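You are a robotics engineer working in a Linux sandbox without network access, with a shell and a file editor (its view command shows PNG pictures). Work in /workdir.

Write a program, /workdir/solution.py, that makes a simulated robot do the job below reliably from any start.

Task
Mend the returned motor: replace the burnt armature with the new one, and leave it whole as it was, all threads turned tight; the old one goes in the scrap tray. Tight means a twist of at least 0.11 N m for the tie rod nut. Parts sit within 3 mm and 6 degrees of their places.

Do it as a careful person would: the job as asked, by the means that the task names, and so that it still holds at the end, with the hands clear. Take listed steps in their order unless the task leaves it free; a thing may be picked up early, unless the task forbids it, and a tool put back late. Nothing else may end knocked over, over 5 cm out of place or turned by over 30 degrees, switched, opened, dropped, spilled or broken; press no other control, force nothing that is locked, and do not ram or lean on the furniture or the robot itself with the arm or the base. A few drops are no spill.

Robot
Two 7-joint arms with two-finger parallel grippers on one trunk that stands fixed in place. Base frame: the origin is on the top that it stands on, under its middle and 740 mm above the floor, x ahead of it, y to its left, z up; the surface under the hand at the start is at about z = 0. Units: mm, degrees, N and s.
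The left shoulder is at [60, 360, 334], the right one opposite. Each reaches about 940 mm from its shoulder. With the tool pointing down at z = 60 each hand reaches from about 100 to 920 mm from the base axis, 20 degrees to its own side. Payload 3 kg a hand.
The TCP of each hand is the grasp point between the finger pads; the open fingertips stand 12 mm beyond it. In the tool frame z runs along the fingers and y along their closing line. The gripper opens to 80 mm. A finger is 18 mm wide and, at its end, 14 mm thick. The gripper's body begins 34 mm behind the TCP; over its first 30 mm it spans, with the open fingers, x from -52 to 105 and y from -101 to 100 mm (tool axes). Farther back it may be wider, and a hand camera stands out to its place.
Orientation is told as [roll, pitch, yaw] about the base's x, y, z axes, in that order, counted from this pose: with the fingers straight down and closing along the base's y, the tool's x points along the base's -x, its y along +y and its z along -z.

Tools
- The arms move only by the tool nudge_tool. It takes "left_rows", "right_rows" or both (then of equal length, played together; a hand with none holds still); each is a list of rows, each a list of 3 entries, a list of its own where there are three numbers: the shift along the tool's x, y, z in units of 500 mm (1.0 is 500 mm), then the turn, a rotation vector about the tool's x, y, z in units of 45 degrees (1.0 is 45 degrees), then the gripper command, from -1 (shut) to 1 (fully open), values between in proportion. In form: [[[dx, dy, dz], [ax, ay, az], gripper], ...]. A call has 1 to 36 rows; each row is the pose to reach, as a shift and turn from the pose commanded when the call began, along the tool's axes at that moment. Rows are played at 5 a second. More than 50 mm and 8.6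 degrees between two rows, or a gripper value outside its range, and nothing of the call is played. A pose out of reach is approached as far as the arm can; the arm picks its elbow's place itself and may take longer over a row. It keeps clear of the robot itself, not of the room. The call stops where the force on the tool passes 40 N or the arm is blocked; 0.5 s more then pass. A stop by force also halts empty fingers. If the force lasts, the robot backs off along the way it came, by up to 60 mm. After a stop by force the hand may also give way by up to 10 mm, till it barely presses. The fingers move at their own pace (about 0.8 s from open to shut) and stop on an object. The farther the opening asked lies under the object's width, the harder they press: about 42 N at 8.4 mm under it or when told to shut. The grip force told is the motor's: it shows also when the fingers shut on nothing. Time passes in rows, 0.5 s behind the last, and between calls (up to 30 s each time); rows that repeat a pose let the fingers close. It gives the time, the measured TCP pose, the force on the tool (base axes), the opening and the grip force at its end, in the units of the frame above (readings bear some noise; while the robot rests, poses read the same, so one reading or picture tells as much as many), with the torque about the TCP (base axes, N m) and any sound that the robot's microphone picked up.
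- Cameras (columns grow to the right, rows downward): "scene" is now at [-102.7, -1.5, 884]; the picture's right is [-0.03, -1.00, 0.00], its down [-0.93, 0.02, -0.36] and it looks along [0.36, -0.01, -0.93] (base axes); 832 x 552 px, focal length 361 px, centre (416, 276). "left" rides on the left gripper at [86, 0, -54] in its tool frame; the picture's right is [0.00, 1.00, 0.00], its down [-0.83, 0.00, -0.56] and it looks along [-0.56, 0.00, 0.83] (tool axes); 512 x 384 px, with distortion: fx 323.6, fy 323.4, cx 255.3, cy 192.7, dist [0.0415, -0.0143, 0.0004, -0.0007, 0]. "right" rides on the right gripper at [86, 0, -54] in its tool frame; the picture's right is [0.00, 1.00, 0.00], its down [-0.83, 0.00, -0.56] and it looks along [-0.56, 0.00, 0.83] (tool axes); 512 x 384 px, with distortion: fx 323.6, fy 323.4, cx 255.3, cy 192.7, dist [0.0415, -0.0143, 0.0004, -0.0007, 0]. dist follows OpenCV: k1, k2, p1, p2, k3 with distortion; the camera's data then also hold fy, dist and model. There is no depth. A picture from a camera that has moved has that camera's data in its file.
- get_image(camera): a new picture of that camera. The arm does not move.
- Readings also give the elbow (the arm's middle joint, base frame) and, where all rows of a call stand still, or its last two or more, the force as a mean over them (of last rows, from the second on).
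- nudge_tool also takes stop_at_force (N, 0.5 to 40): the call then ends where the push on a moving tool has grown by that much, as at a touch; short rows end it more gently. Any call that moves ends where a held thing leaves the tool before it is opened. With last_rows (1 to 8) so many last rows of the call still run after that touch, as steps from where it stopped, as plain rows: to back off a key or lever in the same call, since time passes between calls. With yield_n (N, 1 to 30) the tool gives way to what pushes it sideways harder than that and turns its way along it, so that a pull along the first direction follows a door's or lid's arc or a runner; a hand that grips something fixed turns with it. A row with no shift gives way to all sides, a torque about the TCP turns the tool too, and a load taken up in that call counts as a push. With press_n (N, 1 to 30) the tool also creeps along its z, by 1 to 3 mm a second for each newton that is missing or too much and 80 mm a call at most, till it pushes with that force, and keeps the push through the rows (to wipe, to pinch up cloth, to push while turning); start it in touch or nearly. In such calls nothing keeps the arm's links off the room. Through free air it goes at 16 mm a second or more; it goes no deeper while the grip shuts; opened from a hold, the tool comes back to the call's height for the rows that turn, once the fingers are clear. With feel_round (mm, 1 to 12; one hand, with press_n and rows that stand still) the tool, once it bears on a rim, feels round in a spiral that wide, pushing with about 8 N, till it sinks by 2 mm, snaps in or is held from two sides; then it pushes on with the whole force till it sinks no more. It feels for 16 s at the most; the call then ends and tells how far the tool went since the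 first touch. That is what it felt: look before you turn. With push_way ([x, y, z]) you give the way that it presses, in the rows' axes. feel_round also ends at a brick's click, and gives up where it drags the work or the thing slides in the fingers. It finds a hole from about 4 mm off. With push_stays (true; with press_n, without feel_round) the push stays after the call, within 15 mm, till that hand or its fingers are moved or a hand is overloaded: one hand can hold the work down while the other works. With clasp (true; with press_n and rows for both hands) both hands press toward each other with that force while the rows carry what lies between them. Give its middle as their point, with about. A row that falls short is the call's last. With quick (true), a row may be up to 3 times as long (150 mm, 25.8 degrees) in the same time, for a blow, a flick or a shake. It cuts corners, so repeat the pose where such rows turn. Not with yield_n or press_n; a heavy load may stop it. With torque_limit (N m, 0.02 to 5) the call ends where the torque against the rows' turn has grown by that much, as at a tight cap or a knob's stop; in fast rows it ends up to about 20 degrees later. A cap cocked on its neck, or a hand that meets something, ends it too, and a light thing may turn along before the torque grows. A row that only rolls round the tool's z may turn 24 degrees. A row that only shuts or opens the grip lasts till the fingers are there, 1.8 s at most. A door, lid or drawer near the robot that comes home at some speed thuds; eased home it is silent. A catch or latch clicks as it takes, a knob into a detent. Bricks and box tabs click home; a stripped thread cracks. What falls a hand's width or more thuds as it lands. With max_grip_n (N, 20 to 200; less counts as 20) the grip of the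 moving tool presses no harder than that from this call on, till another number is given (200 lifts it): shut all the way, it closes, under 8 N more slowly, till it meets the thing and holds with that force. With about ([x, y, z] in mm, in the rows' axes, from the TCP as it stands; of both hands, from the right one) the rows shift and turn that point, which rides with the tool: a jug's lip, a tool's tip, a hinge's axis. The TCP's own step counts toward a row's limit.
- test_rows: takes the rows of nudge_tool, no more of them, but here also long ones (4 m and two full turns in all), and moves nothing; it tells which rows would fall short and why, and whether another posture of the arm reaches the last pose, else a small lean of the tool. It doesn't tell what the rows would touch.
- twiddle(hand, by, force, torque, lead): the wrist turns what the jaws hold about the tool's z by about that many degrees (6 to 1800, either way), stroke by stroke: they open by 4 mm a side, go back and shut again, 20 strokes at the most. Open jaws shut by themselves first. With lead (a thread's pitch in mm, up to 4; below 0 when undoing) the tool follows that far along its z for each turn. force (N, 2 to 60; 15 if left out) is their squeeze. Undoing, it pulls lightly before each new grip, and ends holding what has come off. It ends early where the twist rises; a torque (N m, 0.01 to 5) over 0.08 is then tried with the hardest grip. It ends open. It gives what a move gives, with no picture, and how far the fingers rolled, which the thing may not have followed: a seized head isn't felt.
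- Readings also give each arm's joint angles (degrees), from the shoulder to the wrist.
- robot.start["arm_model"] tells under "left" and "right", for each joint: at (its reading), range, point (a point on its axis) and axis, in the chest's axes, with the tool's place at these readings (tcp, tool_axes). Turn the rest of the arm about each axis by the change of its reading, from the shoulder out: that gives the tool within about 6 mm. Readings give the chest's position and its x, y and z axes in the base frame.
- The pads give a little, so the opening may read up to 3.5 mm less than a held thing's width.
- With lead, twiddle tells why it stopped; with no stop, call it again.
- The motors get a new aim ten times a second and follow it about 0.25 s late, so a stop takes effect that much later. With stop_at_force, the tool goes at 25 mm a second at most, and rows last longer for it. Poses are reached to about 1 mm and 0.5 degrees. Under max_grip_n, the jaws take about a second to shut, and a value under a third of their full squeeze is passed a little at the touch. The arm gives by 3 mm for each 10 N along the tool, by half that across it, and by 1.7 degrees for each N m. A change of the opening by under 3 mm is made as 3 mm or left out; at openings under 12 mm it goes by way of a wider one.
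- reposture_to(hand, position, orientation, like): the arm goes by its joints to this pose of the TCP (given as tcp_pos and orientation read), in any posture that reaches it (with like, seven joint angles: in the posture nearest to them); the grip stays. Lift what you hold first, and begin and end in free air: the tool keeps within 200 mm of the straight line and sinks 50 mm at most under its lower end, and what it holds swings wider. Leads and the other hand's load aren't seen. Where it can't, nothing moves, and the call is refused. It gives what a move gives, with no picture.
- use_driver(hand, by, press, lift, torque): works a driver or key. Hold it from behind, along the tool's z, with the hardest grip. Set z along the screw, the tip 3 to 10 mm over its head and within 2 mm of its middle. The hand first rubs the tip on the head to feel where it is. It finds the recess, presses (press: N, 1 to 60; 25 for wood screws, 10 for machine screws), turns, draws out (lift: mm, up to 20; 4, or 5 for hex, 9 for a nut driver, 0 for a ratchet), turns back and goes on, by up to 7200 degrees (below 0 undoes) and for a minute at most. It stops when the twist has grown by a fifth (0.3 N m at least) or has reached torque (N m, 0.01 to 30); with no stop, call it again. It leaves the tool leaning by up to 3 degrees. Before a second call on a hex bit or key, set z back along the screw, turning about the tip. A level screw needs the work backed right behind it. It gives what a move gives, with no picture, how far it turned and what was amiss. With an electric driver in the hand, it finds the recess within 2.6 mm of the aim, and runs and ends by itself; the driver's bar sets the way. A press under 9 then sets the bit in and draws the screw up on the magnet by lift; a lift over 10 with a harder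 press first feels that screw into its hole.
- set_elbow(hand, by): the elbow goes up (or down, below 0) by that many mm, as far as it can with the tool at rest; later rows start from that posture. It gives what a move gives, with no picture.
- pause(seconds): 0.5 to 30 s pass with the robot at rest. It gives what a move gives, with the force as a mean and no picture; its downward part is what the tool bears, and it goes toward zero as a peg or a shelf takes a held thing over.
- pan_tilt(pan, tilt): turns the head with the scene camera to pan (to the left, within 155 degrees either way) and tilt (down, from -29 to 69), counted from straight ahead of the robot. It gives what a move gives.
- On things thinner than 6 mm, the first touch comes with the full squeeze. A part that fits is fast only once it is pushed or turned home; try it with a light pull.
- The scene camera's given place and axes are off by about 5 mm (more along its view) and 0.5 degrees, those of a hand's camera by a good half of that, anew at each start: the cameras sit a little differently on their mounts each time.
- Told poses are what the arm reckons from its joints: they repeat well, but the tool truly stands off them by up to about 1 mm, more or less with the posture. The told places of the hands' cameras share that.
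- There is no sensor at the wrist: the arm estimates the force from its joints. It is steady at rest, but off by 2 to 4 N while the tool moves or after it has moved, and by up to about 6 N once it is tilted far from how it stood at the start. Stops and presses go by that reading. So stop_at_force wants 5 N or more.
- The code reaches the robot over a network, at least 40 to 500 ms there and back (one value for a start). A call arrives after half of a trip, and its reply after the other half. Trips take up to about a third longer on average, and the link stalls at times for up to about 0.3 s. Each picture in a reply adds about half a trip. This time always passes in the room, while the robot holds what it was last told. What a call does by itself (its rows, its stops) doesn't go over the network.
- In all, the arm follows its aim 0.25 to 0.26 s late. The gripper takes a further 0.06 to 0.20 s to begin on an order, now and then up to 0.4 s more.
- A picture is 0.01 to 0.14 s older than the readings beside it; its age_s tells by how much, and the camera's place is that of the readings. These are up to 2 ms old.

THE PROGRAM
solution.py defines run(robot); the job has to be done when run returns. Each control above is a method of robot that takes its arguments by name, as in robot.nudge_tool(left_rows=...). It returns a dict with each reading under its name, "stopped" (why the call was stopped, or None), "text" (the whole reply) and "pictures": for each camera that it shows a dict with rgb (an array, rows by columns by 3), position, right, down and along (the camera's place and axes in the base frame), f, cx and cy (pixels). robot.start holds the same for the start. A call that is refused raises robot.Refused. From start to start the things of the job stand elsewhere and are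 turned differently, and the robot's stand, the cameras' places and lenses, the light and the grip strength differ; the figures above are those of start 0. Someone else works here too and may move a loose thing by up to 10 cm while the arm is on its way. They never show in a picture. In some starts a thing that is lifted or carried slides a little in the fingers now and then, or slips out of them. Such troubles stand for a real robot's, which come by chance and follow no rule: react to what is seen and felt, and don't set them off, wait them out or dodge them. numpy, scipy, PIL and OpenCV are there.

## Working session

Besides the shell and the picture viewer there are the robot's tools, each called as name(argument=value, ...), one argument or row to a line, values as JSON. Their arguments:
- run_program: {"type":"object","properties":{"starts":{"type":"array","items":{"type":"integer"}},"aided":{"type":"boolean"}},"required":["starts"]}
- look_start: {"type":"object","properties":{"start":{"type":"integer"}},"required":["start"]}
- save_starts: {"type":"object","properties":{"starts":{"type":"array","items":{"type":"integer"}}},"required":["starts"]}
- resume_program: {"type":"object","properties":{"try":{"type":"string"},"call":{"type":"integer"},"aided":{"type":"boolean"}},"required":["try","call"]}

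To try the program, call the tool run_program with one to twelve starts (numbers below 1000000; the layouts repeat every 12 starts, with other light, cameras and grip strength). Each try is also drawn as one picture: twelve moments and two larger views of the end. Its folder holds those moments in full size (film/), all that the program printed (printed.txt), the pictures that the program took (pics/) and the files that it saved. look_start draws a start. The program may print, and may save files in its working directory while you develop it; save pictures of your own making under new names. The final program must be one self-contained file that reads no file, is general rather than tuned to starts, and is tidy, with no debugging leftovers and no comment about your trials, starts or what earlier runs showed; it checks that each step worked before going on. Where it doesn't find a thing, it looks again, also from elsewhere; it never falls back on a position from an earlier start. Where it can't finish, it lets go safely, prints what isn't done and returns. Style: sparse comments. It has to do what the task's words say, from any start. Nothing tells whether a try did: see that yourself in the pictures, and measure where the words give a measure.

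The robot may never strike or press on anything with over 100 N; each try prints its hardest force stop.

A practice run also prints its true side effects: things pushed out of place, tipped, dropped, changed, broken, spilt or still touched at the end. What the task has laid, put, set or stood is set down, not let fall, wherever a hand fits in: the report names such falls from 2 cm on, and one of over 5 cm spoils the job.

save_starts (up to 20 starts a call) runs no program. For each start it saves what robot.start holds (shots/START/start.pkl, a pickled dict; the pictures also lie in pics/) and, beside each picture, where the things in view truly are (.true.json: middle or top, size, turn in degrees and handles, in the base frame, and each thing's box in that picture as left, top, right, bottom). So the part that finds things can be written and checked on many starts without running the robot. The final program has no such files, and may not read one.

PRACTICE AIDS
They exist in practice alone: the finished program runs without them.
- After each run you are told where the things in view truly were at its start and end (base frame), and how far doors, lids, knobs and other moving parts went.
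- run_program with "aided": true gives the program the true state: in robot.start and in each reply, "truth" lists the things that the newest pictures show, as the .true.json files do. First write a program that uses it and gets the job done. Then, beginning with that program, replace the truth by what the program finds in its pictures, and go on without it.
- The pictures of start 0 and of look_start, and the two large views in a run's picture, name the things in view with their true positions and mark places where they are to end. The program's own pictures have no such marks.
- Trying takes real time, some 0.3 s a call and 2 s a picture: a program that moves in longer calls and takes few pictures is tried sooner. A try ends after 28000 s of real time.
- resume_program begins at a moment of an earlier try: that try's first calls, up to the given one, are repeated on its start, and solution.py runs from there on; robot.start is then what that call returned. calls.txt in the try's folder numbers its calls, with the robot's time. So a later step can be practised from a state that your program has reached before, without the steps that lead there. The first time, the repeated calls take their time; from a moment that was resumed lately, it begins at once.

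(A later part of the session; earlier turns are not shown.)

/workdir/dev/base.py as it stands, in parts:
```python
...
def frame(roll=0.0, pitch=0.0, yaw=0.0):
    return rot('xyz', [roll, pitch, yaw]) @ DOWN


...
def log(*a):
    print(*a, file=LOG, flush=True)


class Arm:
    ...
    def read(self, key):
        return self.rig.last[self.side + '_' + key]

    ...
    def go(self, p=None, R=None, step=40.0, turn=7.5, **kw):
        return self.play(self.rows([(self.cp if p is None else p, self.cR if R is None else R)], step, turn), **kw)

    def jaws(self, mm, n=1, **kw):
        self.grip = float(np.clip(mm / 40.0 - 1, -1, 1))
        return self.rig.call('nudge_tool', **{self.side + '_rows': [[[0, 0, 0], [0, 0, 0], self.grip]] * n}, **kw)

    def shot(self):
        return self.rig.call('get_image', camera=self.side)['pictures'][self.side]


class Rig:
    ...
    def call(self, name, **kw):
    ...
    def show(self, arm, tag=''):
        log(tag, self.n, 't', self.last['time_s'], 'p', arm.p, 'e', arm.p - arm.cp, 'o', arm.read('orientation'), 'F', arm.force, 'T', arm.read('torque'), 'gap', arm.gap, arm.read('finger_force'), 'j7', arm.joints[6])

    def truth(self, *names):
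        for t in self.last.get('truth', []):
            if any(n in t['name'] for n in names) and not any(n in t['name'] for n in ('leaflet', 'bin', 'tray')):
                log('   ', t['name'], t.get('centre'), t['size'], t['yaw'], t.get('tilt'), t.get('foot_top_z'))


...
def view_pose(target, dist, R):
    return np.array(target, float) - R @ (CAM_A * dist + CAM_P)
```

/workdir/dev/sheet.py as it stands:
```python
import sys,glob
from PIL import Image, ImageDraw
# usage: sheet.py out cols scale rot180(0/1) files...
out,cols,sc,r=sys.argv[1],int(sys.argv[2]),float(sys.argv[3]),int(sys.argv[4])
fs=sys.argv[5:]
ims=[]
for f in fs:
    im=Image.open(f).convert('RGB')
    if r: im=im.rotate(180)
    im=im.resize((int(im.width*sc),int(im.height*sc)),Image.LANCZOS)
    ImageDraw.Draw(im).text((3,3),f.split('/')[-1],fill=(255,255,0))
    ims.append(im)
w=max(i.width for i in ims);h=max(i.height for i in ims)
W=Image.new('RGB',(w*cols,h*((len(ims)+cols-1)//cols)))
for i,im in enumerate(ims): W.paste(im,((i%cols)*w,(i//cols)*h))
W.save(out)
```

View /workdir/pics/a.png

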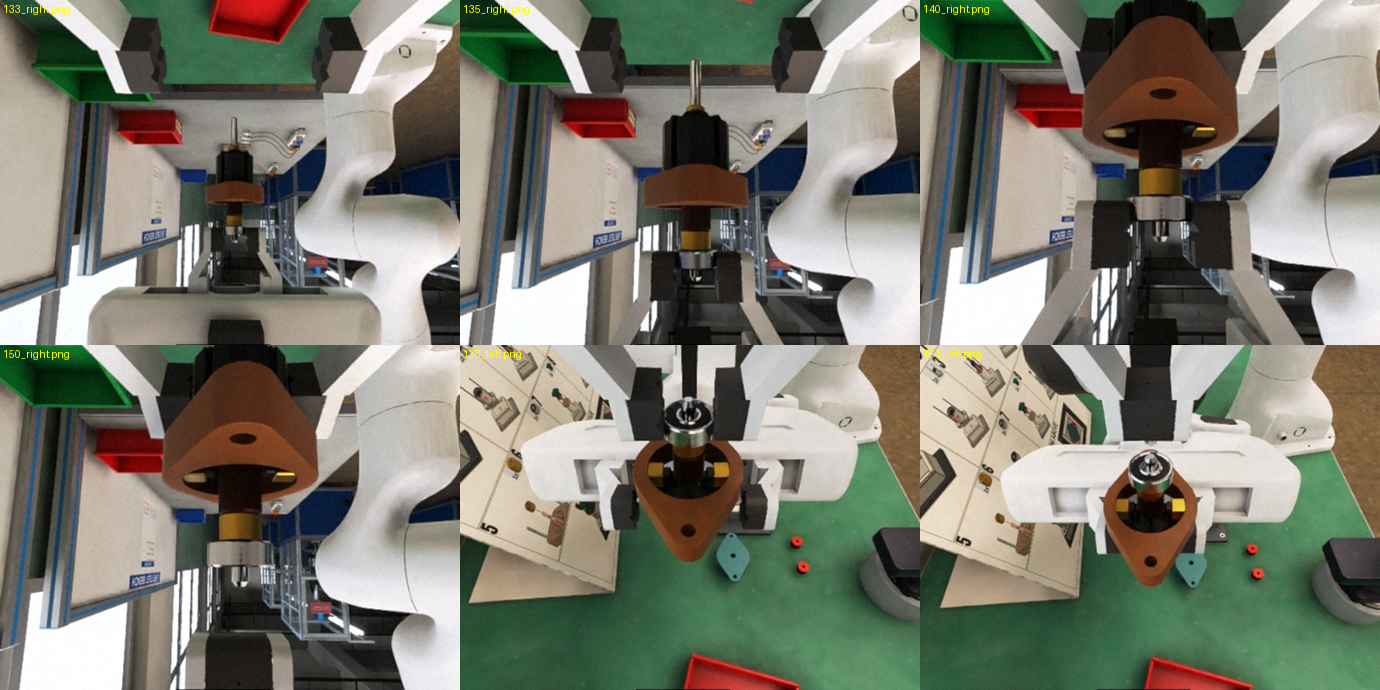

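```bash
cd /workdir
sed -n 116,120p runs/011_start1/calls.txt
cat > /tmp/main.py <<'EOF'

def run(robot):
    g = Rig(robot)
    a, b = g.left, g.right
    a.grip = b.grip = -1
    R = frame(0, 0, -90)
    H = np.array([290, 69, 280.])
    a.jaws(0, 3, max_grip_n=200); g.show(a); g.show(b)
    b.jaws(0, 3, max_grip_n=200); g.show(b)
    for k in range(10):
        r = a.go(a.cp + [0, 0, 3], step=1.5, free=False); g.show(a); log('  R', b.p, b.force)
        if r['stopped']: break
    b.shot(); a.shot(); g.truth('')
EOF
cat dev/base.py /tmp/main.py > solution.py
```

```text
116 394.2 s get_image
117 395.6 s nudge_tool
118 395.9 s get_image
119 397.1 s nudge_tool
120 398.2 s nudge_tool
```

resume_program(
  try="runs/011_start1",
  call=118,
  aided=true,
)

```text
start 1: the program ran to its end; ended at 404 s after 9 calls; force stops 0; side effects: rm burnt is still touched; picture: runs/012_start1/film.png
truly, at the start (base frame, mm): motor housing middle [210.0, -150.0, 76.0], turned -90.0 degrees; new armature middle [317.0, -256.0, 15.0], turned 134.0 degrees; brush ring middle [210.0, -150.0, 82.0], turned -90.0 degrees; end shield middle [210.0, -150.0, 101.0], turned -90.0 degrees; tie rod nut middle [210.0, -119.0, 122.0], turned -90.0 degrees; tie rod nut middle [210.0, -181.0, 122.0], turned -90.0 degrees; scrap tray top [251.0, 192.0, 4.0], turned -104.0 degrees; returned motor leaflet middle [504.0, -189.0, 133.0], turned -86.0 degrees; parts bin middle [545.0, -670.0, 35.0], turned -90.0 degrees; scrap tray middle [251.0, 192.0, 15.0], turned -104.0 degrees
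truly, at the end (base frame, mm): motor housing middle [210.0, -150.0, 76.0], turned -90.0 degrees; new armature middle [317.0, -256.0, 15.0], turned 134.0 degrees; brush ring middle [290.0, 69.0, 301.0], turned -90.0 degrees; brass spacer middle [290.0, 68.0, 321.0], turned -90.0 degrees; rear bearing middle [290.0, 68.0, 328.0], turned -90.0 degrees; end shield middle [230.0, -30.0, 14.0], turned -90.0 degrees; tie rod nut middle [130.0, -60.0, 7.0], turned 19.0 degrees; tie rod nut middle [130.0, -19.0, 7.0], turned -19.0 degrees; burnt armature middle [290.0, 68.0, 287.0], turned -90.0 degrees; scrap tray top [251.0, 192.0, 4.0], turned -104.0 degrees; scrap tray middle [251.0, 192.0, 15.0], turned -104.0 degrees; returned motor leaflet middle [504.0, -189.0, 133.0], turned -86.0 degrees
```

```bash
cd /workdir; D=$(ls -d runs/* | tail -1); grep -v -E '^    (new|tie|end|motor)' $D/log.txt | sed -e 's/T \[.*\] gap/gap/' | cut -c1-170; tail -1 $D/calls.txt
```

```text
 1 t 397.3 p [290.5  69.1 338.3] e [0. 0. 0.] o [0.0, 0.1, -90.0] F [-0.2 -0.8 -0.8] gap 17.3 23.2 j7 -40.5
 1 t 397.3 p [290.6  68.1 278.6] e [0. 0. 0.] o [-180.0, 65.1, 90.0] F [-0.2 -3.5 -0.7] gap 29.2 29.0 j7 3.1
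 2 t 398.6 p [290.6  68.1 278.6] e [0. 0. 0.] o [-180.0, 65.1, 90.0] F [-0.2 -3.5 -0.6] gap 29.2 28.6 j7 3.1
 3 t 399.7 p [290.4  69.3 339.7] e [-0.1  0.2 -1.6] o [0.0, 0.2, -90.0] F [ 0.5 -0.4 -5.6] gap 17.3 23.6 j7 -40.5
  R [290.2  68.4 279.7] [-0.7 -3.1  4.1]
 4 t 400.8 p [290.3  69.5 341.9] e [-0.2  0.4 -2.4] o [-0.1, 0.2, -90.0] F [  0.8   0.1 -11.1] gap 17.3 23.4 j7 -40.5
  R [290.1  68.9 281.8] [-0.2 -3.  10.4]
 5 t 401.9 p [290.1  69.8 343.9] e [-0.4  0.7 -3.4] o [0.0, 0.2, -90.0] F [  0.7   0.2 -13.9] gap 17.3 23.8 j7 -40.5
  R [290.3  69.3 282.8] [-0.2 -2.8 13.1]
 6 t 403.0 p [290.2  69.5 347. ] e [-0.3  0.4 -3.3] o [0.0, 0.2, -90.0] F [  0.2   1.3 -13.4] gap 17.3 23.0 j7 -40.5
  R [290.4  69.1 282.8] [ 0.4 -3.7 13.2]
STOP 7 nudge_tool stopped in row 1 (left hand): the held thing left the tool; the commanded pose is now the measured one
 7 t 403.6 p [290.7  68.7 351.6] e [0. 0. 0.] o [0.0, 0.2, -90.0] F [0.1 0.9 1.3] gap 0.0 21.3 j7 -40.4
  R [289.9  67.8 278.8] [ 0.4 -2.4  1.3]
    brush ring [290.0, 69.0, 301.0] [74.0, 44.0, 12.0] -90.0 0 [294.0, 307.0]
    brass spacer [290.0, 68.0, 321.0] [12.0, 12.0, 8.0] -90.0 0 [317.0, 325.0]
    rear bearing [290.0, 68.0, 328.0] [19.0, 18.0, 7.0] -90.0 0 [325.0, 332.0]
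    burnt armature [290.0, 68.0, 287.0] [30.0, 30.0, 100.0] -90.0 0 [237.0, 337.0]
127 404.1 s get_image
```

```bash
cd /workdir; cat > /tmp/main.py <<'EOF'

def run(robot):
    g = Rig(robot)
    a, b = g.left, g.right
    out = []
    for h in (a, b):
        h.jaws(0); h.jaws(0, 6); out.append(h.read('finger_force'))
    a.jaws(20); a.jaws(0, 6, max_grip_n=25); out.append(a.read('finger_force'))
    a.jaws(20); a.jaws(0, 6, max_grip_n=200); out.append(a.read('finger_force'))
    a.jaws(20); a.jaws(0, 6, max_grip_n=100); out.append(a.read('finger_force'))
    print(out)
EOF
cat dev/base.py /tmp/main.py > solution.py; python3 dev/sheet.py pics/a.png 4 0.5 0 shots/{4,5,6,7,8,9,10,11}/pics/000_scene.png
```

```text
(no output)
```

resume_program(
  try="runs/011_start1",
  call=118,
  aided=true,
)

```text
start 1: the program ran to its end; ended at 413 s after 10 calls; force stops 0; side effects: rm burnt is still touched; rm bearing is still touched; picture: runs/013_start1/film.png
truly, at the start (base frame, mm): motor housing middle [210.0, -150.0, 76.0], turned -90.0 degrees; new armature middle [317.0, -256.0, 15.0], turned 134.0 degrees; brush ring middle [210.0, -150.0, 82.0], turned -90.0 degrees; end shield middle [210.0, -150.0, 101.0], turned -90.0 degrees; tie rod nut middle [210.0, -119.0, 122.0], turned -90.0 degrees; tie rod nut middle [210.0, -181.0, 122.0], turned -90.0 degrees; scrap tray top [251.0, 192.0, 4.0], turned -104.0 degrees; returned motor leaflet middle [504.0, -189.0, 133.0], turned -86.0 degrees; parts bin middle [545.0, -670.0, 35.0], turned -90.0 degrees; scrap tray middle [251.0, 192.0, 15.0], turned -104.0 degrees
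truly, at the end (base frame, mm): motor housing middle [210.0, -150.0, 76.0], turned -90.0 degrees; new armature middle [317.0, -256.0, 15.0], turned 134.0 degrees; brush ring middle [290.0, 69.0, 301.0], turned -90.0 degrees; brass spacer middle [290.0, 68.0, 321.0], turned -90.0 degrees; rear bearing middle [290.0, 68.0, 329.0], turned -90.0 degrees; end shield middle [230.0, -30.0, 14.0], turned -90.0 degrees; tie rod nut middle [130.0, -60.0, 7.0], turned 19.0 degrees; tie rod nut middle [130.0, -19.0, 7.0], turned -19.0 degrees; burnt armature middle [290.0, 68.0, 287.0], turned -90.0 degrees; scrap tray top [251.0, 192.0, 4.0], turned -104.0 degrees; scrap tray middle [251.0, 192.0, 15.0], turned -104.0 degrees; returned motor leaflet middle [504.0, -189.0, 133.0], turned -86.0 degrees
[23.1, 29.6, 23.0, 29.8, 28.6]
```

View /workdir/pics/a.png

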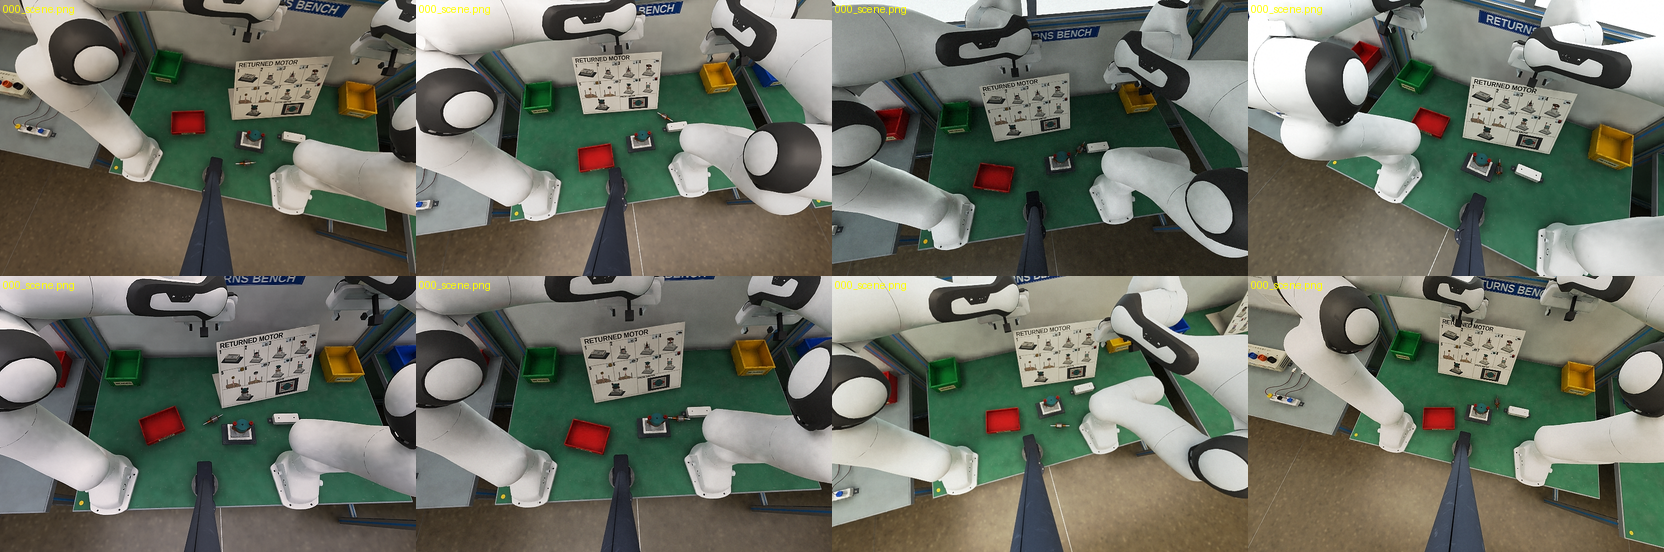

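```bash
cd /workdir
tail -1 runs/013_start1/calls.txt
cat > /tmp/main.py <<'EOF'

def run(robot):
    g = Rig(robot)
    a, b = g.left, g.right
    a.grip = b.grip = -1
    for k in range(14):
        r = a.go(a.cp + [0, 0, 2], step=1, free=False); log(a.p, a.force, a.gap, a.read('finger_force'), '  R', b.p, b.force)
        if r['stopped']: break
    b.shot(); a.shot(); g.truth('')
EOF
cat dev/base.py /tmp/main.py > solution.py
```

```text
128 412.5 s nudge_tool
```

resume_program(
  try="runs/013_start1",
  call=128,
  aided=true,
)

```text
start 1: the program ran to its end; ended at 429 s after 16 calls; force stops 0; side effects: rm burnt is still touched; rm bearing is still touched; picture: runs/014_start1/film.png
truly, at the start (base frame, mm): motor housing middle [210.0, -150.0, 76.0], turned -90.0 degrees; new armature middle [317.0, -256.0, 15.0], turned 134.0 degrees; brush ring middle [210.0, -150.0, 82.0], turned -90.0 degrees; end shield middle [210.0, -150.0, 101.0], turned -90.0 degrees; tie rod nut middle [210.0, -119.0, 122.0], turned -90.0 degrees; tie rod nut middle [210.0, -181.0, 122.0], turned -90.0 degrees; scrap tray top [251.0, 192.0, 4.0], turned -104.0 degrees; returned motor leaflet middle [504.0, -189.0, 133.0], turned -86.0 degrees; parts bin middle [545.0, -670.0, 35.0], turned -90.0 degrees; scrap tray middle [251.0, 192.0, 15.0], turned -104.0 degrees
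truly, at the end (base frame, mm): motor housing middle [210.0, -150.0, 76.0], turned -90.0 degrees; new armature middle [317.0, -256.0, 15.0], turned 134.0 degrees; brush ring middle [290.0, 69.0, 301.0], turned -90.0 degrees; brass spacer middle [290.0, 68.0, 321.0], turned -90.0 degrees; rear bearing middle [290.0, 69.0, 357.0], turned -90.0 degrees; end shield middle [230.0, -30.0, 14.0], turned -90.0 degrees; tie rod nut middle [130.0, -60.0, 7.0], turned 19.0 degrees; tie rod nut middle [130.0, -19.0, 7.0], turned -19.0 degrees; burnt armature middle [290.0, 68.0, 287.0], turned -90.0 degrees; scrap tray top [251.0, 192.0, 4.0], turned -104.0 degrees; scrap tray middle [251.0, 192.0, 15.0], turned -104.0 degrees; returned motor leaflet middle [504.0, -189.0, 133.0], turned -86.0 degrees
```

```bash
cd /workdir; D=$(ls -d runs/* | tail -1); grep -v -E '^    (new|tie|end|motor)' $D/log.txt | sed -e 's/T \[.*\] gap/gap/' | cut -c1-170; tail -1 $D/calls.txt
```

```text
[290.3  69.3 339. ] [ 0.3 -0.4 -2.8] 17.7 28.8   R [290.3  68.  279.7] [-0.9 -3.3  1.9]
[290.1  69.6 339.8] [ 0.4 -0.3 -6.5] 17.7 28.7   R [290.3  68.3 280.5] [-1.2 -3.4  5.5]
[290.3  69.6 340.6] [ 0.8  0.  -9.4] 17.7 29.5   R [290.4  68.7 281.2] [-1.2 -3.3  8.5]
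[290.3  69.6 342.1] [  1.1   0.6 -13.8] 17.7 29.1   R [290.5  68.8 282.7] [-1.3 -3.4 13.3]
[290.3  69.6 344.1] [  1.    1.1 -15.6] 17.7 29.3   R [290.6  68.9 283.2] [-0.8 -3.4 15.4]
[290.   69.9 345.6] [  1.2   0.4 -15.9] 17.7 29.2   R [290.6  69.1 283.1] [-0.5 -2.7 15.4]
[290.6  69.4 347.9] [  0.1   0.9 -15.7] 17.7 28.8   R [290.9  68.9 283.1] [ 0.6 -3.2 15.5]
[290.7  69.5 349.4] [  0.3   0.4 -15.7] 17.7 28.6   R [290.7  69.1 283.1] [ 0.5 -2.5 15.5]
[290.5  69.2 357.2] [ 0.4 -0.1 -0.1] 17.7 29.0   R [290.4  67.6 278.5] [ 0.1 -3.2 -0.5]
[290.8  69.1 359. ] [ 0.  0. -1.] 17.7 28.8   R [290.4  67.7 278.8] [ 0.  -3.4 -0.5]
[290.8  69.3 360.2] [ 0.1 -0.1 -0.9] 17.7 29.1   R [290.4  67.7 278.7] [ 0.  -3.2 -0.5]
[290.7  69.2 362.7] [ 0.6 -0.1 -1.6] 17.7 28.5   R [290.4  67.7 278.8] [ 0.1 -3.2 -0.4]
[290.7  69.3 364.7] [ 0.   0.1 -1.3] 17.7 28.7   R [290.4  67.7 278.8] [ 0.1 -3.3 -0.5]
[290.8  69.3 366.7] [ 0.  -0.4 -1.2] 17.7 28.8   R [290.4  67.7 278.7] [ 0.2 -3.2 -0.6]
    brush ring [290.0, 69.0, 301.0] [74.0, 44.0, 12.0] -90.0 0 [295.0, 307.0]
    brass spacer [290.0, 68.0, 321.0] [12.0, 12.0, 8.0] -90.0 0 [317.0, 325.0]
    rear bearing [290.0, 69.0, 357.0] [19.0, 18.0, 7.0] -90.0 0 [353.0, 360.0]
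    burnt armature [290.0, 68.0, 287.0] [30.0, 30.0, 100.0] -90.0 0 [237.0, 338.0]
144 428.7 s get_image
```

```bash
cd /workdir
cat > /tmp/main.py <<'EOF'

def run(robot):
    g = Rig(robot)
    a, b = g.left, g.right
    b.go([330, -480, 380], frame())
    a.go([300, -20, 300], frame(0, 0, -90)); a.jaws(0)
    for r_, p_, z0 in [(0, 0, 20), (0, 45, 30), (0, 60, 45), (0, 70, 55), (0, -30, 45), (0, -45, 65), (25, 0, 35), (40, 0, 60)]:
        R = frame(r_, p_, -90)
        a.go([a.cp[0], a.cp[1], 170]); a.go([290, 40 if p_ > 0 else -10, 170], R); a.go([290, 40 if p_ > 0 else -10, z0 + 15], step=20)
        a.go([290, 40 if p_ > 0 else -10, 0], step=2.5, stop_at_force=6, free=False)
        print(r_, p_, a.p, a.force)
    a.go([a.cp[0], a.cp[1], 170])
    a.go([200, -20, 170], frame(0, 0, 0))
    for tgt in ([100, -20, 20], [120, 330, 100]):
        rows = [[(a.cR.T @ (np.array(tgt) - a.cp) * k / 500).tolist(), [0, 0, 0], 1] for k in (0.25, 0.5, 0.75, 1)]
        r = robot.test_rows(left_rows=rows)
        print({k: v for k, v in r.items() if k not in ('truth',)})
EOF
cat dev/base.py /tmp/main.py > solution.py
```

```text
(no output)
```

run_program(
  starts=[2],
)

```text
start 2: the program ran to its end; ended at 84 s after 39 calls; force stops 0; side effects: none; picture: runs/015_start2/film.png
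truly, at the start (base frame, mm): motor housing middle [210.0, -150.0, 76.0], turned -90.0 degrees; new armature middle [332.0, -263.0, 15.0], turned 130.0 degrees; brush ring middle [210.0, -150.0, 82.0], turned -90.0 degrees; end shield middle [210.0, -150.0, 101.0], turned -90.0 degrees; tie rod nut middle [210.0, -119.0, 122.0], turned -90.0 degrees; tie rod nut middle [210.0, -181.0, 122.0], turned -90.0 degrees; scrap tray top [204.0, 197.0, 4.0], turned -124.0 degrees; returned motor leaflet middle [501.0, -91.0, 133.0], turned -91.0 degrees; scrap tray middle [204.0, 197.0, 15.0], turned -124.0 degrees
truly, at the end (base frame, mm): motor housing middle [210.0, -150.0, 76.0], turned -90.0 degrees; new armature middle [332.0, -263.0, 15.0], turned 130.0 degrees; brush ring middle [210.0, -150.0, 82.0], turned -90.0 degrees; end shield middle [210.0, -150.0, 101.0], turned -90.0 degrees; tie rod nut middle [210.0, -119.0, 122.0], turned -90.0 degrees; tie rod nut middle [210.0, -181.0, 122.0], turned -90.0 degrees; scrap tray middle [204.0, 197.0, 15.0], turned -124.0 degrees; returned motor leaflet middle [501.0, -91.0, 133.0], turned -91.0 degrees
0 0 [289.6 -10.7  12.5] [-2.8  0.6 -1.8]
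0 45 [290.4  40.6  15.1] [-2.5  0.9  1.1]
0 60 [290.   39.6  22.9] [-4.4  2.5 -0.2]
0 70 [290.1  39.7  33.6] [-3.6  0.1 -0.4]
0 -30 [289.9  -9.1  15.2] [ 0.5 -1.6 -0.5]
0 -45 [290.1 -10.3  32.7] [-0.8  0.8  0. ]
25 0 [289.8 -10.   16.9] [-1.7 -0.5  1.8]
40 0 [289.8 -10.2  32.9] [-2.4 -0.6 -0.4]
{'stopped': None, 'text': "left hand would fall short: row 4 (row 4: the arm would meet the robot's body; short by 41.0 mm and 0.0 degrees; no clear posture reaches the last pose from here; it does with the tool turned by [0.0, 30.0, 0.0] degrees about the base axes)", 'left hand would fall short': "row 4 (row 4: the arm would meet the robot's body; short by 41.0 mm and 0.0 degrees; no clear posture reaches the last pose from here; it does with the tool turned by [0.0, 30.0, 0.0] degrees about the base axes)", 'pictures': {}}
{'stopped': None, 'text': 'left hand would fall short: row 2, 3, 4 (row 2: joint 4 at its end (1 is at the shoulder); short by 33.0 mm and 0.0 degrees; no clear posture reaches the last pose from here)', 'left hand would fall short': 'row 2, 3, 4 (row 2: joint 4 at its end (1 is at the shoulder); short by 33.0 mm and 0.0 degrees; no clear posture reaches the last pose from here)', 'pictures': {}}
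```

```bash
cd /workdir
cat > /tmp/main.py <<'EOF'

def run(robot):
    import json
    g = Rig(robot)
    a, b = g.left, g.right
    T = lambda n: next((t for t in g.last['truth'] if t['name'] == n), None)
    b.go([b.cp[0], b.cp[1], 400]); b.go([330, -540, 400], frame())
    a.go([a.cp[0], a.cp[1], 400]); a.go([330, 500, 400], frame())
    g.call('pan_tilt', pan=0, tilt=62); g.call('get_image', camera='scene')
    json.dump(g.last['truth'], open('truth.json', 'w'))
    m = np.array(T('motor housing')['centre']); ar = T('new armature')
    a.go([260, 100, 400], frame(0, 0, -90))
    R = frame(0, 25, -90); a.go(view_pose([m[0] + 20, m[1] - 20, 0], 440, R), R); a.shot()
    a.go([m[0], m[1], 250], frame(0, 0, -90))
    a.go(None, frame(0, 0, 0))
    for k, yaw in enumerate([0, -90, -180, -250]):
        a.go([m[0], m[1], 235], frame(0, 0, yaw)); a.shot()
    for k, yaw in enumerate([-225, -135, -45]):
        a.go([m[0], m[1], 165], frame(0, 0, yaw)); a.shot()
    a.go([m[0], m[1], 220]); a.jaws(50)
    def rel(tag):
        t = T('new armature')
        if t: log(tag, g.last['time_s'], 'rel', (a.R.T @ (np.array(t['centre']) - a.p)).round(1), 'yaw', round(t['yaw'] - a.read('orientation')[2]) % 360, 'tilt', t['tilt'], 'z', t['centre'][2], 'gap', a.gap, a.read('finger_force'))
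        else: log(tag, 'unseen', a.gap)
    for cyc in range(3):
        for tries in range(2):
            ar = T('new armature') or ar
            c = np.array(ar['centre']); d = np.radians(ar['yaw']); c = c + 5 * np.array([np.cos(d), np.sin(d), 0])
            yaw = (ar['yaw'] + 260) % 360 - 260
            a.go([c[0], c[1], 190]); a.go(None, frame(0, 0, (yaw + (a.read('orientation')[2] + 260) % 360 - 260) / 2)); a.go(None, frame(0, 0, yaw)); a.shot()
            n = T('new armature')
            if n is None or np.hypot(*(np.array(n['centre']) - ar['centre'])[:2]) < 3: break
            log('MOVED', g.last['time_s'], ar['centre'], n['centre'], n['yaw'])
        a.go([c[0], c[1], 90], step=20)
        if cyc == 0: a.shot()
        if a.go([c[0], c[1], 17], step=5, stop_at_force=10)['stopped']: return
        a.jaws(0); a.shot(); rel('grip')
        for q in ([c[0], c[1], 60], [c[0], c[1], 190], [280, -20, 190], [290, 70, 300], [290, 0, 190], [290, -20 + 20 * cyc, 60]):
            a.go(q, step=20); rel('  m')
        if a.gap > 5:
            a.go([a.cp[0], a.cp[1], 10], step=3, stop_at_force=6, free=False)
        a.jaws(50); a.go([a.cp[0], a.cp[1], 190]); a.shot()
EOF
cat dev/base.py /tmp/main.py > solution.py
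```

```text
(no output)
```

run_program(
  starts=[13,14,25,26,37,38],
  aided=true,
)

```text
start 13: the program ran to its end; ended at 94 s after 52 calls; force stops 0; side effects: rm armature is still touched; picture: runs/016_start13/film.png
truly, at the start (base frame, mm): motor housing middle [210.0, -150.0, 76.0], turned -90.0 degrees; new armature middle [317.0, -256.0, 15.0], turned 134.0 degrees; brush ring middle [210.0, -150.0, 82.0], turned -90.0 degrees; end shield middle [210.0, -150.0, 101.0], turned -90.0 degrees; tie rod nut middle [210.0, -119.0, 122.0], turned -90.0 degrees; tie rod nut middle [210.0, -181.0, 122.0], turned -90.0 degrees; scrap tray top [251.0, 192.0, 4.0], turned -104.0 degrees; parts bin middle [545.0, -670.0, 35.0], turned -90.0 degrees; returned motor leaflet middle [504.0, -189.0, 133.0], turned -86.0 degrees; scrap tray middle [251.0, 192.0, 15.0], turned -104.0 degrees
truly, at the end (base frame, mm): motor housing middle [210.0, -150.0, 76.0], turned -90.0 degrees; new armature middle [295.0, -23.0, 15.0], turned -146.0 degrees; brush ring middle [210.0, -150.0, 82.0], turned -90.0 degrees; end shield middle [210.0, -150.0, 101.0], turned -90.0 degrees; tie rod nut middle [210.0, -119.0, 122.0], turned -90.0 degrees; tie rod nut middle [210.0, -181.0, 122.0], turned -90.0 degrees; scrap tray top [251.0, 192.0, 4.0], turned -104.0 degrees; scrap tray middle [251.0, 192.0, 15.0], turned -104.0 degrees; returned motor leaflet middle [504.0, -189.0, 133.0], turned -86.0 degrees

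start 14: the program ran to its end; ended at 93 s after 52 calls; force stops 1, the hardest at 43 N; side effects: rm armature is still touched; picture: runs/016_start14/film.png
truly, at the start (base frame, mm): motor housing middle [210.0, -150.0, 76.0], turned -90.0 degrees; new armature middle [332.0, -263.0, 15.0], turned 130.0 degrees; brush ring middle [210.0, -150.0, 82.0], turned -90.0 degrees; end shield middle [210.0, -150.0, 101.0], turned -90.0 degrees; tie rod nut middle [210.0, -119.0, 122.0], turned -90.0 degrees; tie rod nut middle [210.0, -181.0, 122.0], turned -90.0 degrees; scrap tray top [204.0, 197.0, 4.0], turned -124.0 degrees; returned motor leaflet middle [501.0, -91.0, 133.0], turned -91.0 degrees; parts bin middle [545.0, -670.0, 35.0], turned -90.0 degrees
truly, at the end (base frame, mm): motor housing middle [210.0, -150.0, 76.0], turned -90.0 degrees; new armature middle [301.0, -17.0, 15.0], turned -143.0 degrees; brush ring middle [210.0, -150.0, 82.0], turned -90.0 degrees; end shield middle [210.0, -150.0, 101.0], turned -90.0 degrees; tie rod nut middle [210.0, -119.0, 122.0], turned -90.0 degrees; tie rod nut middle [210.0, -181.0, 122.0], turned -90.0 degrees; scrap tray top [204.0, 197.0, 4.0], turned -124.0 degrees; returned motor leaflet middle [501.0, -91.0, 133.0], turned -91.0 degrees; scrap tray middle [204.0, 197.0, 15.0], turned -124.0 degrees

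start 25: the program ran to its end; ended at 92 s after 52 calls; force stops 0; side effects: rm armature is still touched; picture: runs/016_start25/film.png
truly, at the start (base frame, mm): motor housing middle [210.0, -150.0, 76.0], turned -90.0 degrees; new armature middle [317.0, -256.0, 15.0], turned 134.0 degrees; brush ring middle [210.0, -150.0, 82.0], turned -90.0 degrees; end shield middle [210.0, -150.0, 101.0], turned -90.0 degrees; tie rod nut middle [210.0, -119.0, 122.0], turned -90.0 degrees; tie rod nut middle [210.0, -181.0, 122.0], turned -90.0 degrees; scrap tray top [251.0, 192.0, 4.0], turned -104.0 degrees; returned motor leaflet middle [504.0, -189.0, 133.0], turned -86.0 degrees
truly, at the end (base frame, mm): motor housing middle [210.0, -150.0, 76.0], turned -90.0 degrees; new armature middle [301.0, -17.0, 15.0], turned -140.0 degrees; brush ring middle [210.0, -150.0, 82.0], turned -90.0 degrees; end shield middle [210.0, -150.0, 101.0], turned -90.0 degrees; tie rod nut middle [210.0, -119.0, 122.0], turned -90.0 degrees; tie rod nut middle [210.0, -181.0, 122.0], turned -90.0 degrees; scrap tray top [251.0, 192.0, 4.0], turned -104.0 degrees; scrap tray middle [251.0, 192.0, 15.0], turned -104.0 degrees; returned motor leaflet middle [504.0, -189.0, 133.0], turned -86.0 degrees

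start 26: the program ran to its end; ended at 97 s after 52 calls; force stops 0; side effects: rm armature is still touched; picture: runs/016_start26/film.png
truly, at the start (base frame, mm): motor housing middle [210.0, -150.0, 76.0], turned -90.0 degrees; new armature middle [332.0, -263.0, 15.0], turned 130.0 degrees; brush ring middle [210.0, -150.0, 82.0], turned -90.0 degrees; end shield middle [210.0, -150.0, 101.0], turned -90.0 degrees; tie rod nut middle [210.0, -119.0, 122.0], turned -90.0 degrees; tie rod nut middle [210.0, -181.0, 122.0], turned -90.0 degrees; scrap tray top [204.0, 197.0, 4.0], turned -124.0 degrees; returned motor leaflet middle [501.0, -91.0, 133.0], turned -91.0 degrees; parts bin middle [545.0, -670.0, 35.0], turned -90.0 degrees
truly, at the end (base frame, mm): motor housing middle [210.0, -150.0, 76.0], turned -90.0 degrees; new armature middle [287.0, -30.0, 15.0], turned 44.0 degrees; brush ring middle [210.0, -150.0, 82.0], turned -90.0 degrees; end shield middle [210.0, -150.0, 101.0], turned -90.0 degrees; tie rod nut middle [210.0, -119.0, 122.0], turned -90.0 degrees; tie rod nut middle [210.0, -181.0, 122.0], turned -90.0 degrees; scrap tray top [204.0, 197.0, 4.0], turned -124.0 degrees; returned motor leaflet middle [501.0, -91.0, 133.0], turned -91.0 degrees; scrap tray middle [204.0, 197.0, 15.0], turned -124.0 degrees

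start 37: the program ran to its end; ended at 96 s after 52 calls; force stops 0; side effects: rm armature is still touched; picture: runs/016_start37/film.png
truly, at the start (base frame, mm): motor housing middle [210.0, -150.0, 76.0], turned -90.0 degrees; new armature middle [317.0, -256.0, 15.0], turned 134.0 degrees; brush ring middle [210.0, -150.0, 82.0], turned -90.0 degrees; end shield middle [210.0, -150.0, 101.0], turned -90.0 degrees; tie rod nut middle [210.0, -119.0, 122.0], turned -90.0 degrees; tie rod nut middle [210.0, -181.0, 122.0], turned -90.0 degrees; scrap tray top [251.0, 192.0, 4.0], turned -104.0 degrees; returned motor leaflet middle [504.0, -189.0, 133.0], turned -86.0 degrees; scrap tray middle [251.0, 192.0, 15.0], turned -104.0 degrees
truly, at the end (base frame, mm): motor housing middle [210.0, -150.0, 76.0], turned -90.0 degrees; new armature middle [301.0, -19.0, 15.0], turned -139.0 degrees; brush ring middle [210.0, -150.0, 82.0], turned -90.0 degrees; end shield middle [210.0, -150.0, 101.0], turned -90.0 degrees; tie rod nut middle [210.0, -119.0, 122.0], turned -90.0 degrees; tie rod nut middle [210.0, -181.0, 122.0], turned -90.0 degrees; scrap tray top [251.0, 192.0, 4.0], turned -104.0 degrees; scrap tray middle [251.0, 192.0, 15.0], turned -104.0 degrees; returned motor leaflet middle [504.0, -189.0, 133.0], turned -86.0 degrees

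start 38: the program ran to its end; ended at 108 s after 52 calls; force stops 0; side effects: rm armature is still touched; picture: runs/016_start38/film.png
truly, at the start (base frame, mm): motor housing middle [210.0, -150.0, 76.0], turned -90.0 degrees; new armature middle [332.0, -263.0, 15.0], turned 130.0 degrees; brush ring middle [210.0, -150.0, 82.0], turned -90.0 degrees; end shield middle [210.0, -150.0, 101.0], turned -90.0 degrees; tie rod nut middle [210.0, -119.0, 122.0], turned -90.0 degrees; tie rod nut middle [210.0, -181.0, 122.0], turned -90.0 degrees; scrap tray top [204.0, 197.0, 4.0], turned -124.0 degrees; returned motor leaflet middle [501.0, -91.0, 133.0], turned -91.0 degrees
truly, at the end (base frame, mm): motor housing middle [210.0, -150.0, 76.0], turned -90.0 degrees; new armature middle [287.0, -30.0, 15.0], turned 44.0 degrees; brush ring middle [210.0, -150.0, 82.0], turned -90.0 degrees; end shield middle [210.0, -150.0, 101.0], turned -90.0 degrees; tie rod nut middle [210.0, -119.0, 122.0], turned -90.0 degrees; tie rod nut middle [210.0, -181.0, 122.0], turned -90.0 degrees; scrap tray top [204.0, 197.0, 4.0], turned -124.0 degrees; returned motor leaflet middle [501.0, -91.0, 133.0], turned -91.0 degrees; scrap tray middle [204.0, 197.0, 15.0], turned -124.0 degrees
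```

```bash
cd /workdir; cat > /tmp/rel.py <<'EOF'
import sys,re
for d in sys.argv[1:]:
    print('==',d); prev=None
    for l in open(d+'/log.txt'):
        l=l.rstrip()
        m=re.search(r'rel \[(.*)\] yaw (\d+) tilt (\d+)',l)
        if m:
            v=[float(x) for x in m.group(1).split()]+[float(m.group(2)),float(m.group(3))]
            v[3]=(v[3]+180)%360
            if l.startswith('grip') or max(abs(a-b) for a,b in zip(v,prev))>1.3: print(l[:110])
            prev=v
        elif 'changed by as much' not in l: print(l[:170])
EOF
python3 /tmp/rel.py $(ls -d runs/* | tail -6)
```

```text
== runs/016_start13
grip 61.6 rel [ 5.  -1.   2.8] yaw 90 tilt 90 z 15.0 gap 29.0 35.2
== runs/016_start14
STOP 3 nudge_tool stopped in row 3 (left hand): the force on the tool passed its limit at 43 N (the readings are from after the stop); the commanded pose is now the measu
grip 61.0 rel [4.5 0.  2.2] yaw 271 tilt 90 z 15.0 gap 29.0 35.2
  m 62.7 rel [ 4.7 -0.2  2.6] yaw 283 tilt 90 z 57.0 gap 29.0 35.3
  m 64.8 rel [ 4.  -0.2  2. ] yaw 274 tilt 90 z 188.0 gap 29.0 34.9
  m 68.1 rel [4.7 0.5 2.8] yaw 266 tilt 90 z 187.0 gap 29.0 35.3
  m 70.5 rel [ 4.8 -0.   2.4] yaw 272 tilt 90 z 298.0 gap 29.0 35.0
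== runs/016_start25
grip 59.9 rel [5.1 0.  2.3] yaw 91 tilt 90 z 15.0 gap 29.1 29.2
  m 61.5 rel [5.2 0.2 2.4] yaw 72 tilt 90 z 58.0 gap 29.1 28.7
  m 63.7 rel [5.1 0.2 2.8] yaw 87 tilt 90 z 188.0 gap 29.1 28.9
  m 66.8 rel [ 5.5 -0.2  2. ] yaw 89 tilt 90 z 188.0 gap 29.1 28.9
  m 69.1 rel [ 5.7 -0.3  2. ] yaw 50 tilt 90 z 298.0 gap 29.1 29.0
  m 72.0 rel [ 5.2 -0.   1.6] yaw 82 tilt 90 z 189.0 gap 29.1 29.1
  m 74.1 rel [ 5.4 -0.2  2.7] yaw 119 tilt 90 z 58.0 gap 29.1 29.5
== runs/016_start26
grip 59.7 rel [5.  0.1 2.2] yaw 273 tilt 90 z 15.0 gap 29.0 32.1
  m 61.4 rel [ 4.6 -0.5  2.5] yaw 332 tilt 90 z 57.0 gap 29.0 32.0
  m 63.6 rel [ 4.9 -0.4  2.3] yaw 324 tilt 90 z 188.0 gap 29.0 32.0
  m 67.0 rel [ 4.5 -0.5  1.7] yaw 237 tilt 90 z 188.0 gap 29.0 31.8
  m 69.3 rel [ 4.6 -0.7  1.7] yaw 342 tilt 90 z 298.0 gap 29.0 32.1
  m 71.5 rel [4.6 0.1 2.4] yaw 247 tilt 90 z 188.0 gap 29.0 32.2
  m 73.6 rel [4.8 0.4 2.7] yaw 262 tilt 90 z 57.0 gap 29.0 31.9
== runs/016_start37
grip 62.6 rel [5.1 0.3 1.9] yaw 90 tilt 90 z 15.0 gap 29.1 35.0
  m 64.5 rel [ 4.7 -0.1  1.8] yaw 88 tilt 90 z 58.0 gap 29.1 35.2
== runs/016_start38
grip 68.3 rel [ 5.1 -0.4  2.1] yaw 270 tilt 90 z 15.0 gap 29.1 37.9
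  m 70.4 rel [4.8 0.1 2.1] yaw 274 tilt 90 z 58.0 gap 29.1 37.9
  m 72.7 rel [5.3 0.  2.8] yaw 272 tilt 90 z 188.0 gap 29.1 38.0
  m 76.2 rel [5.2 0.3 2.6] yaw 270 tilt 90 z 188.0 gap 28.8 37.6
  m 78.7 rel [ 4.5 -0.   2.9] yaw 273 tilt 90 z 297.0 gap 28.8 38.1
  m 81.1 rel [ 5.1 -0.   2.9] yaw 269 tilt 90 z 187.0 gap 28.8 38.5
```

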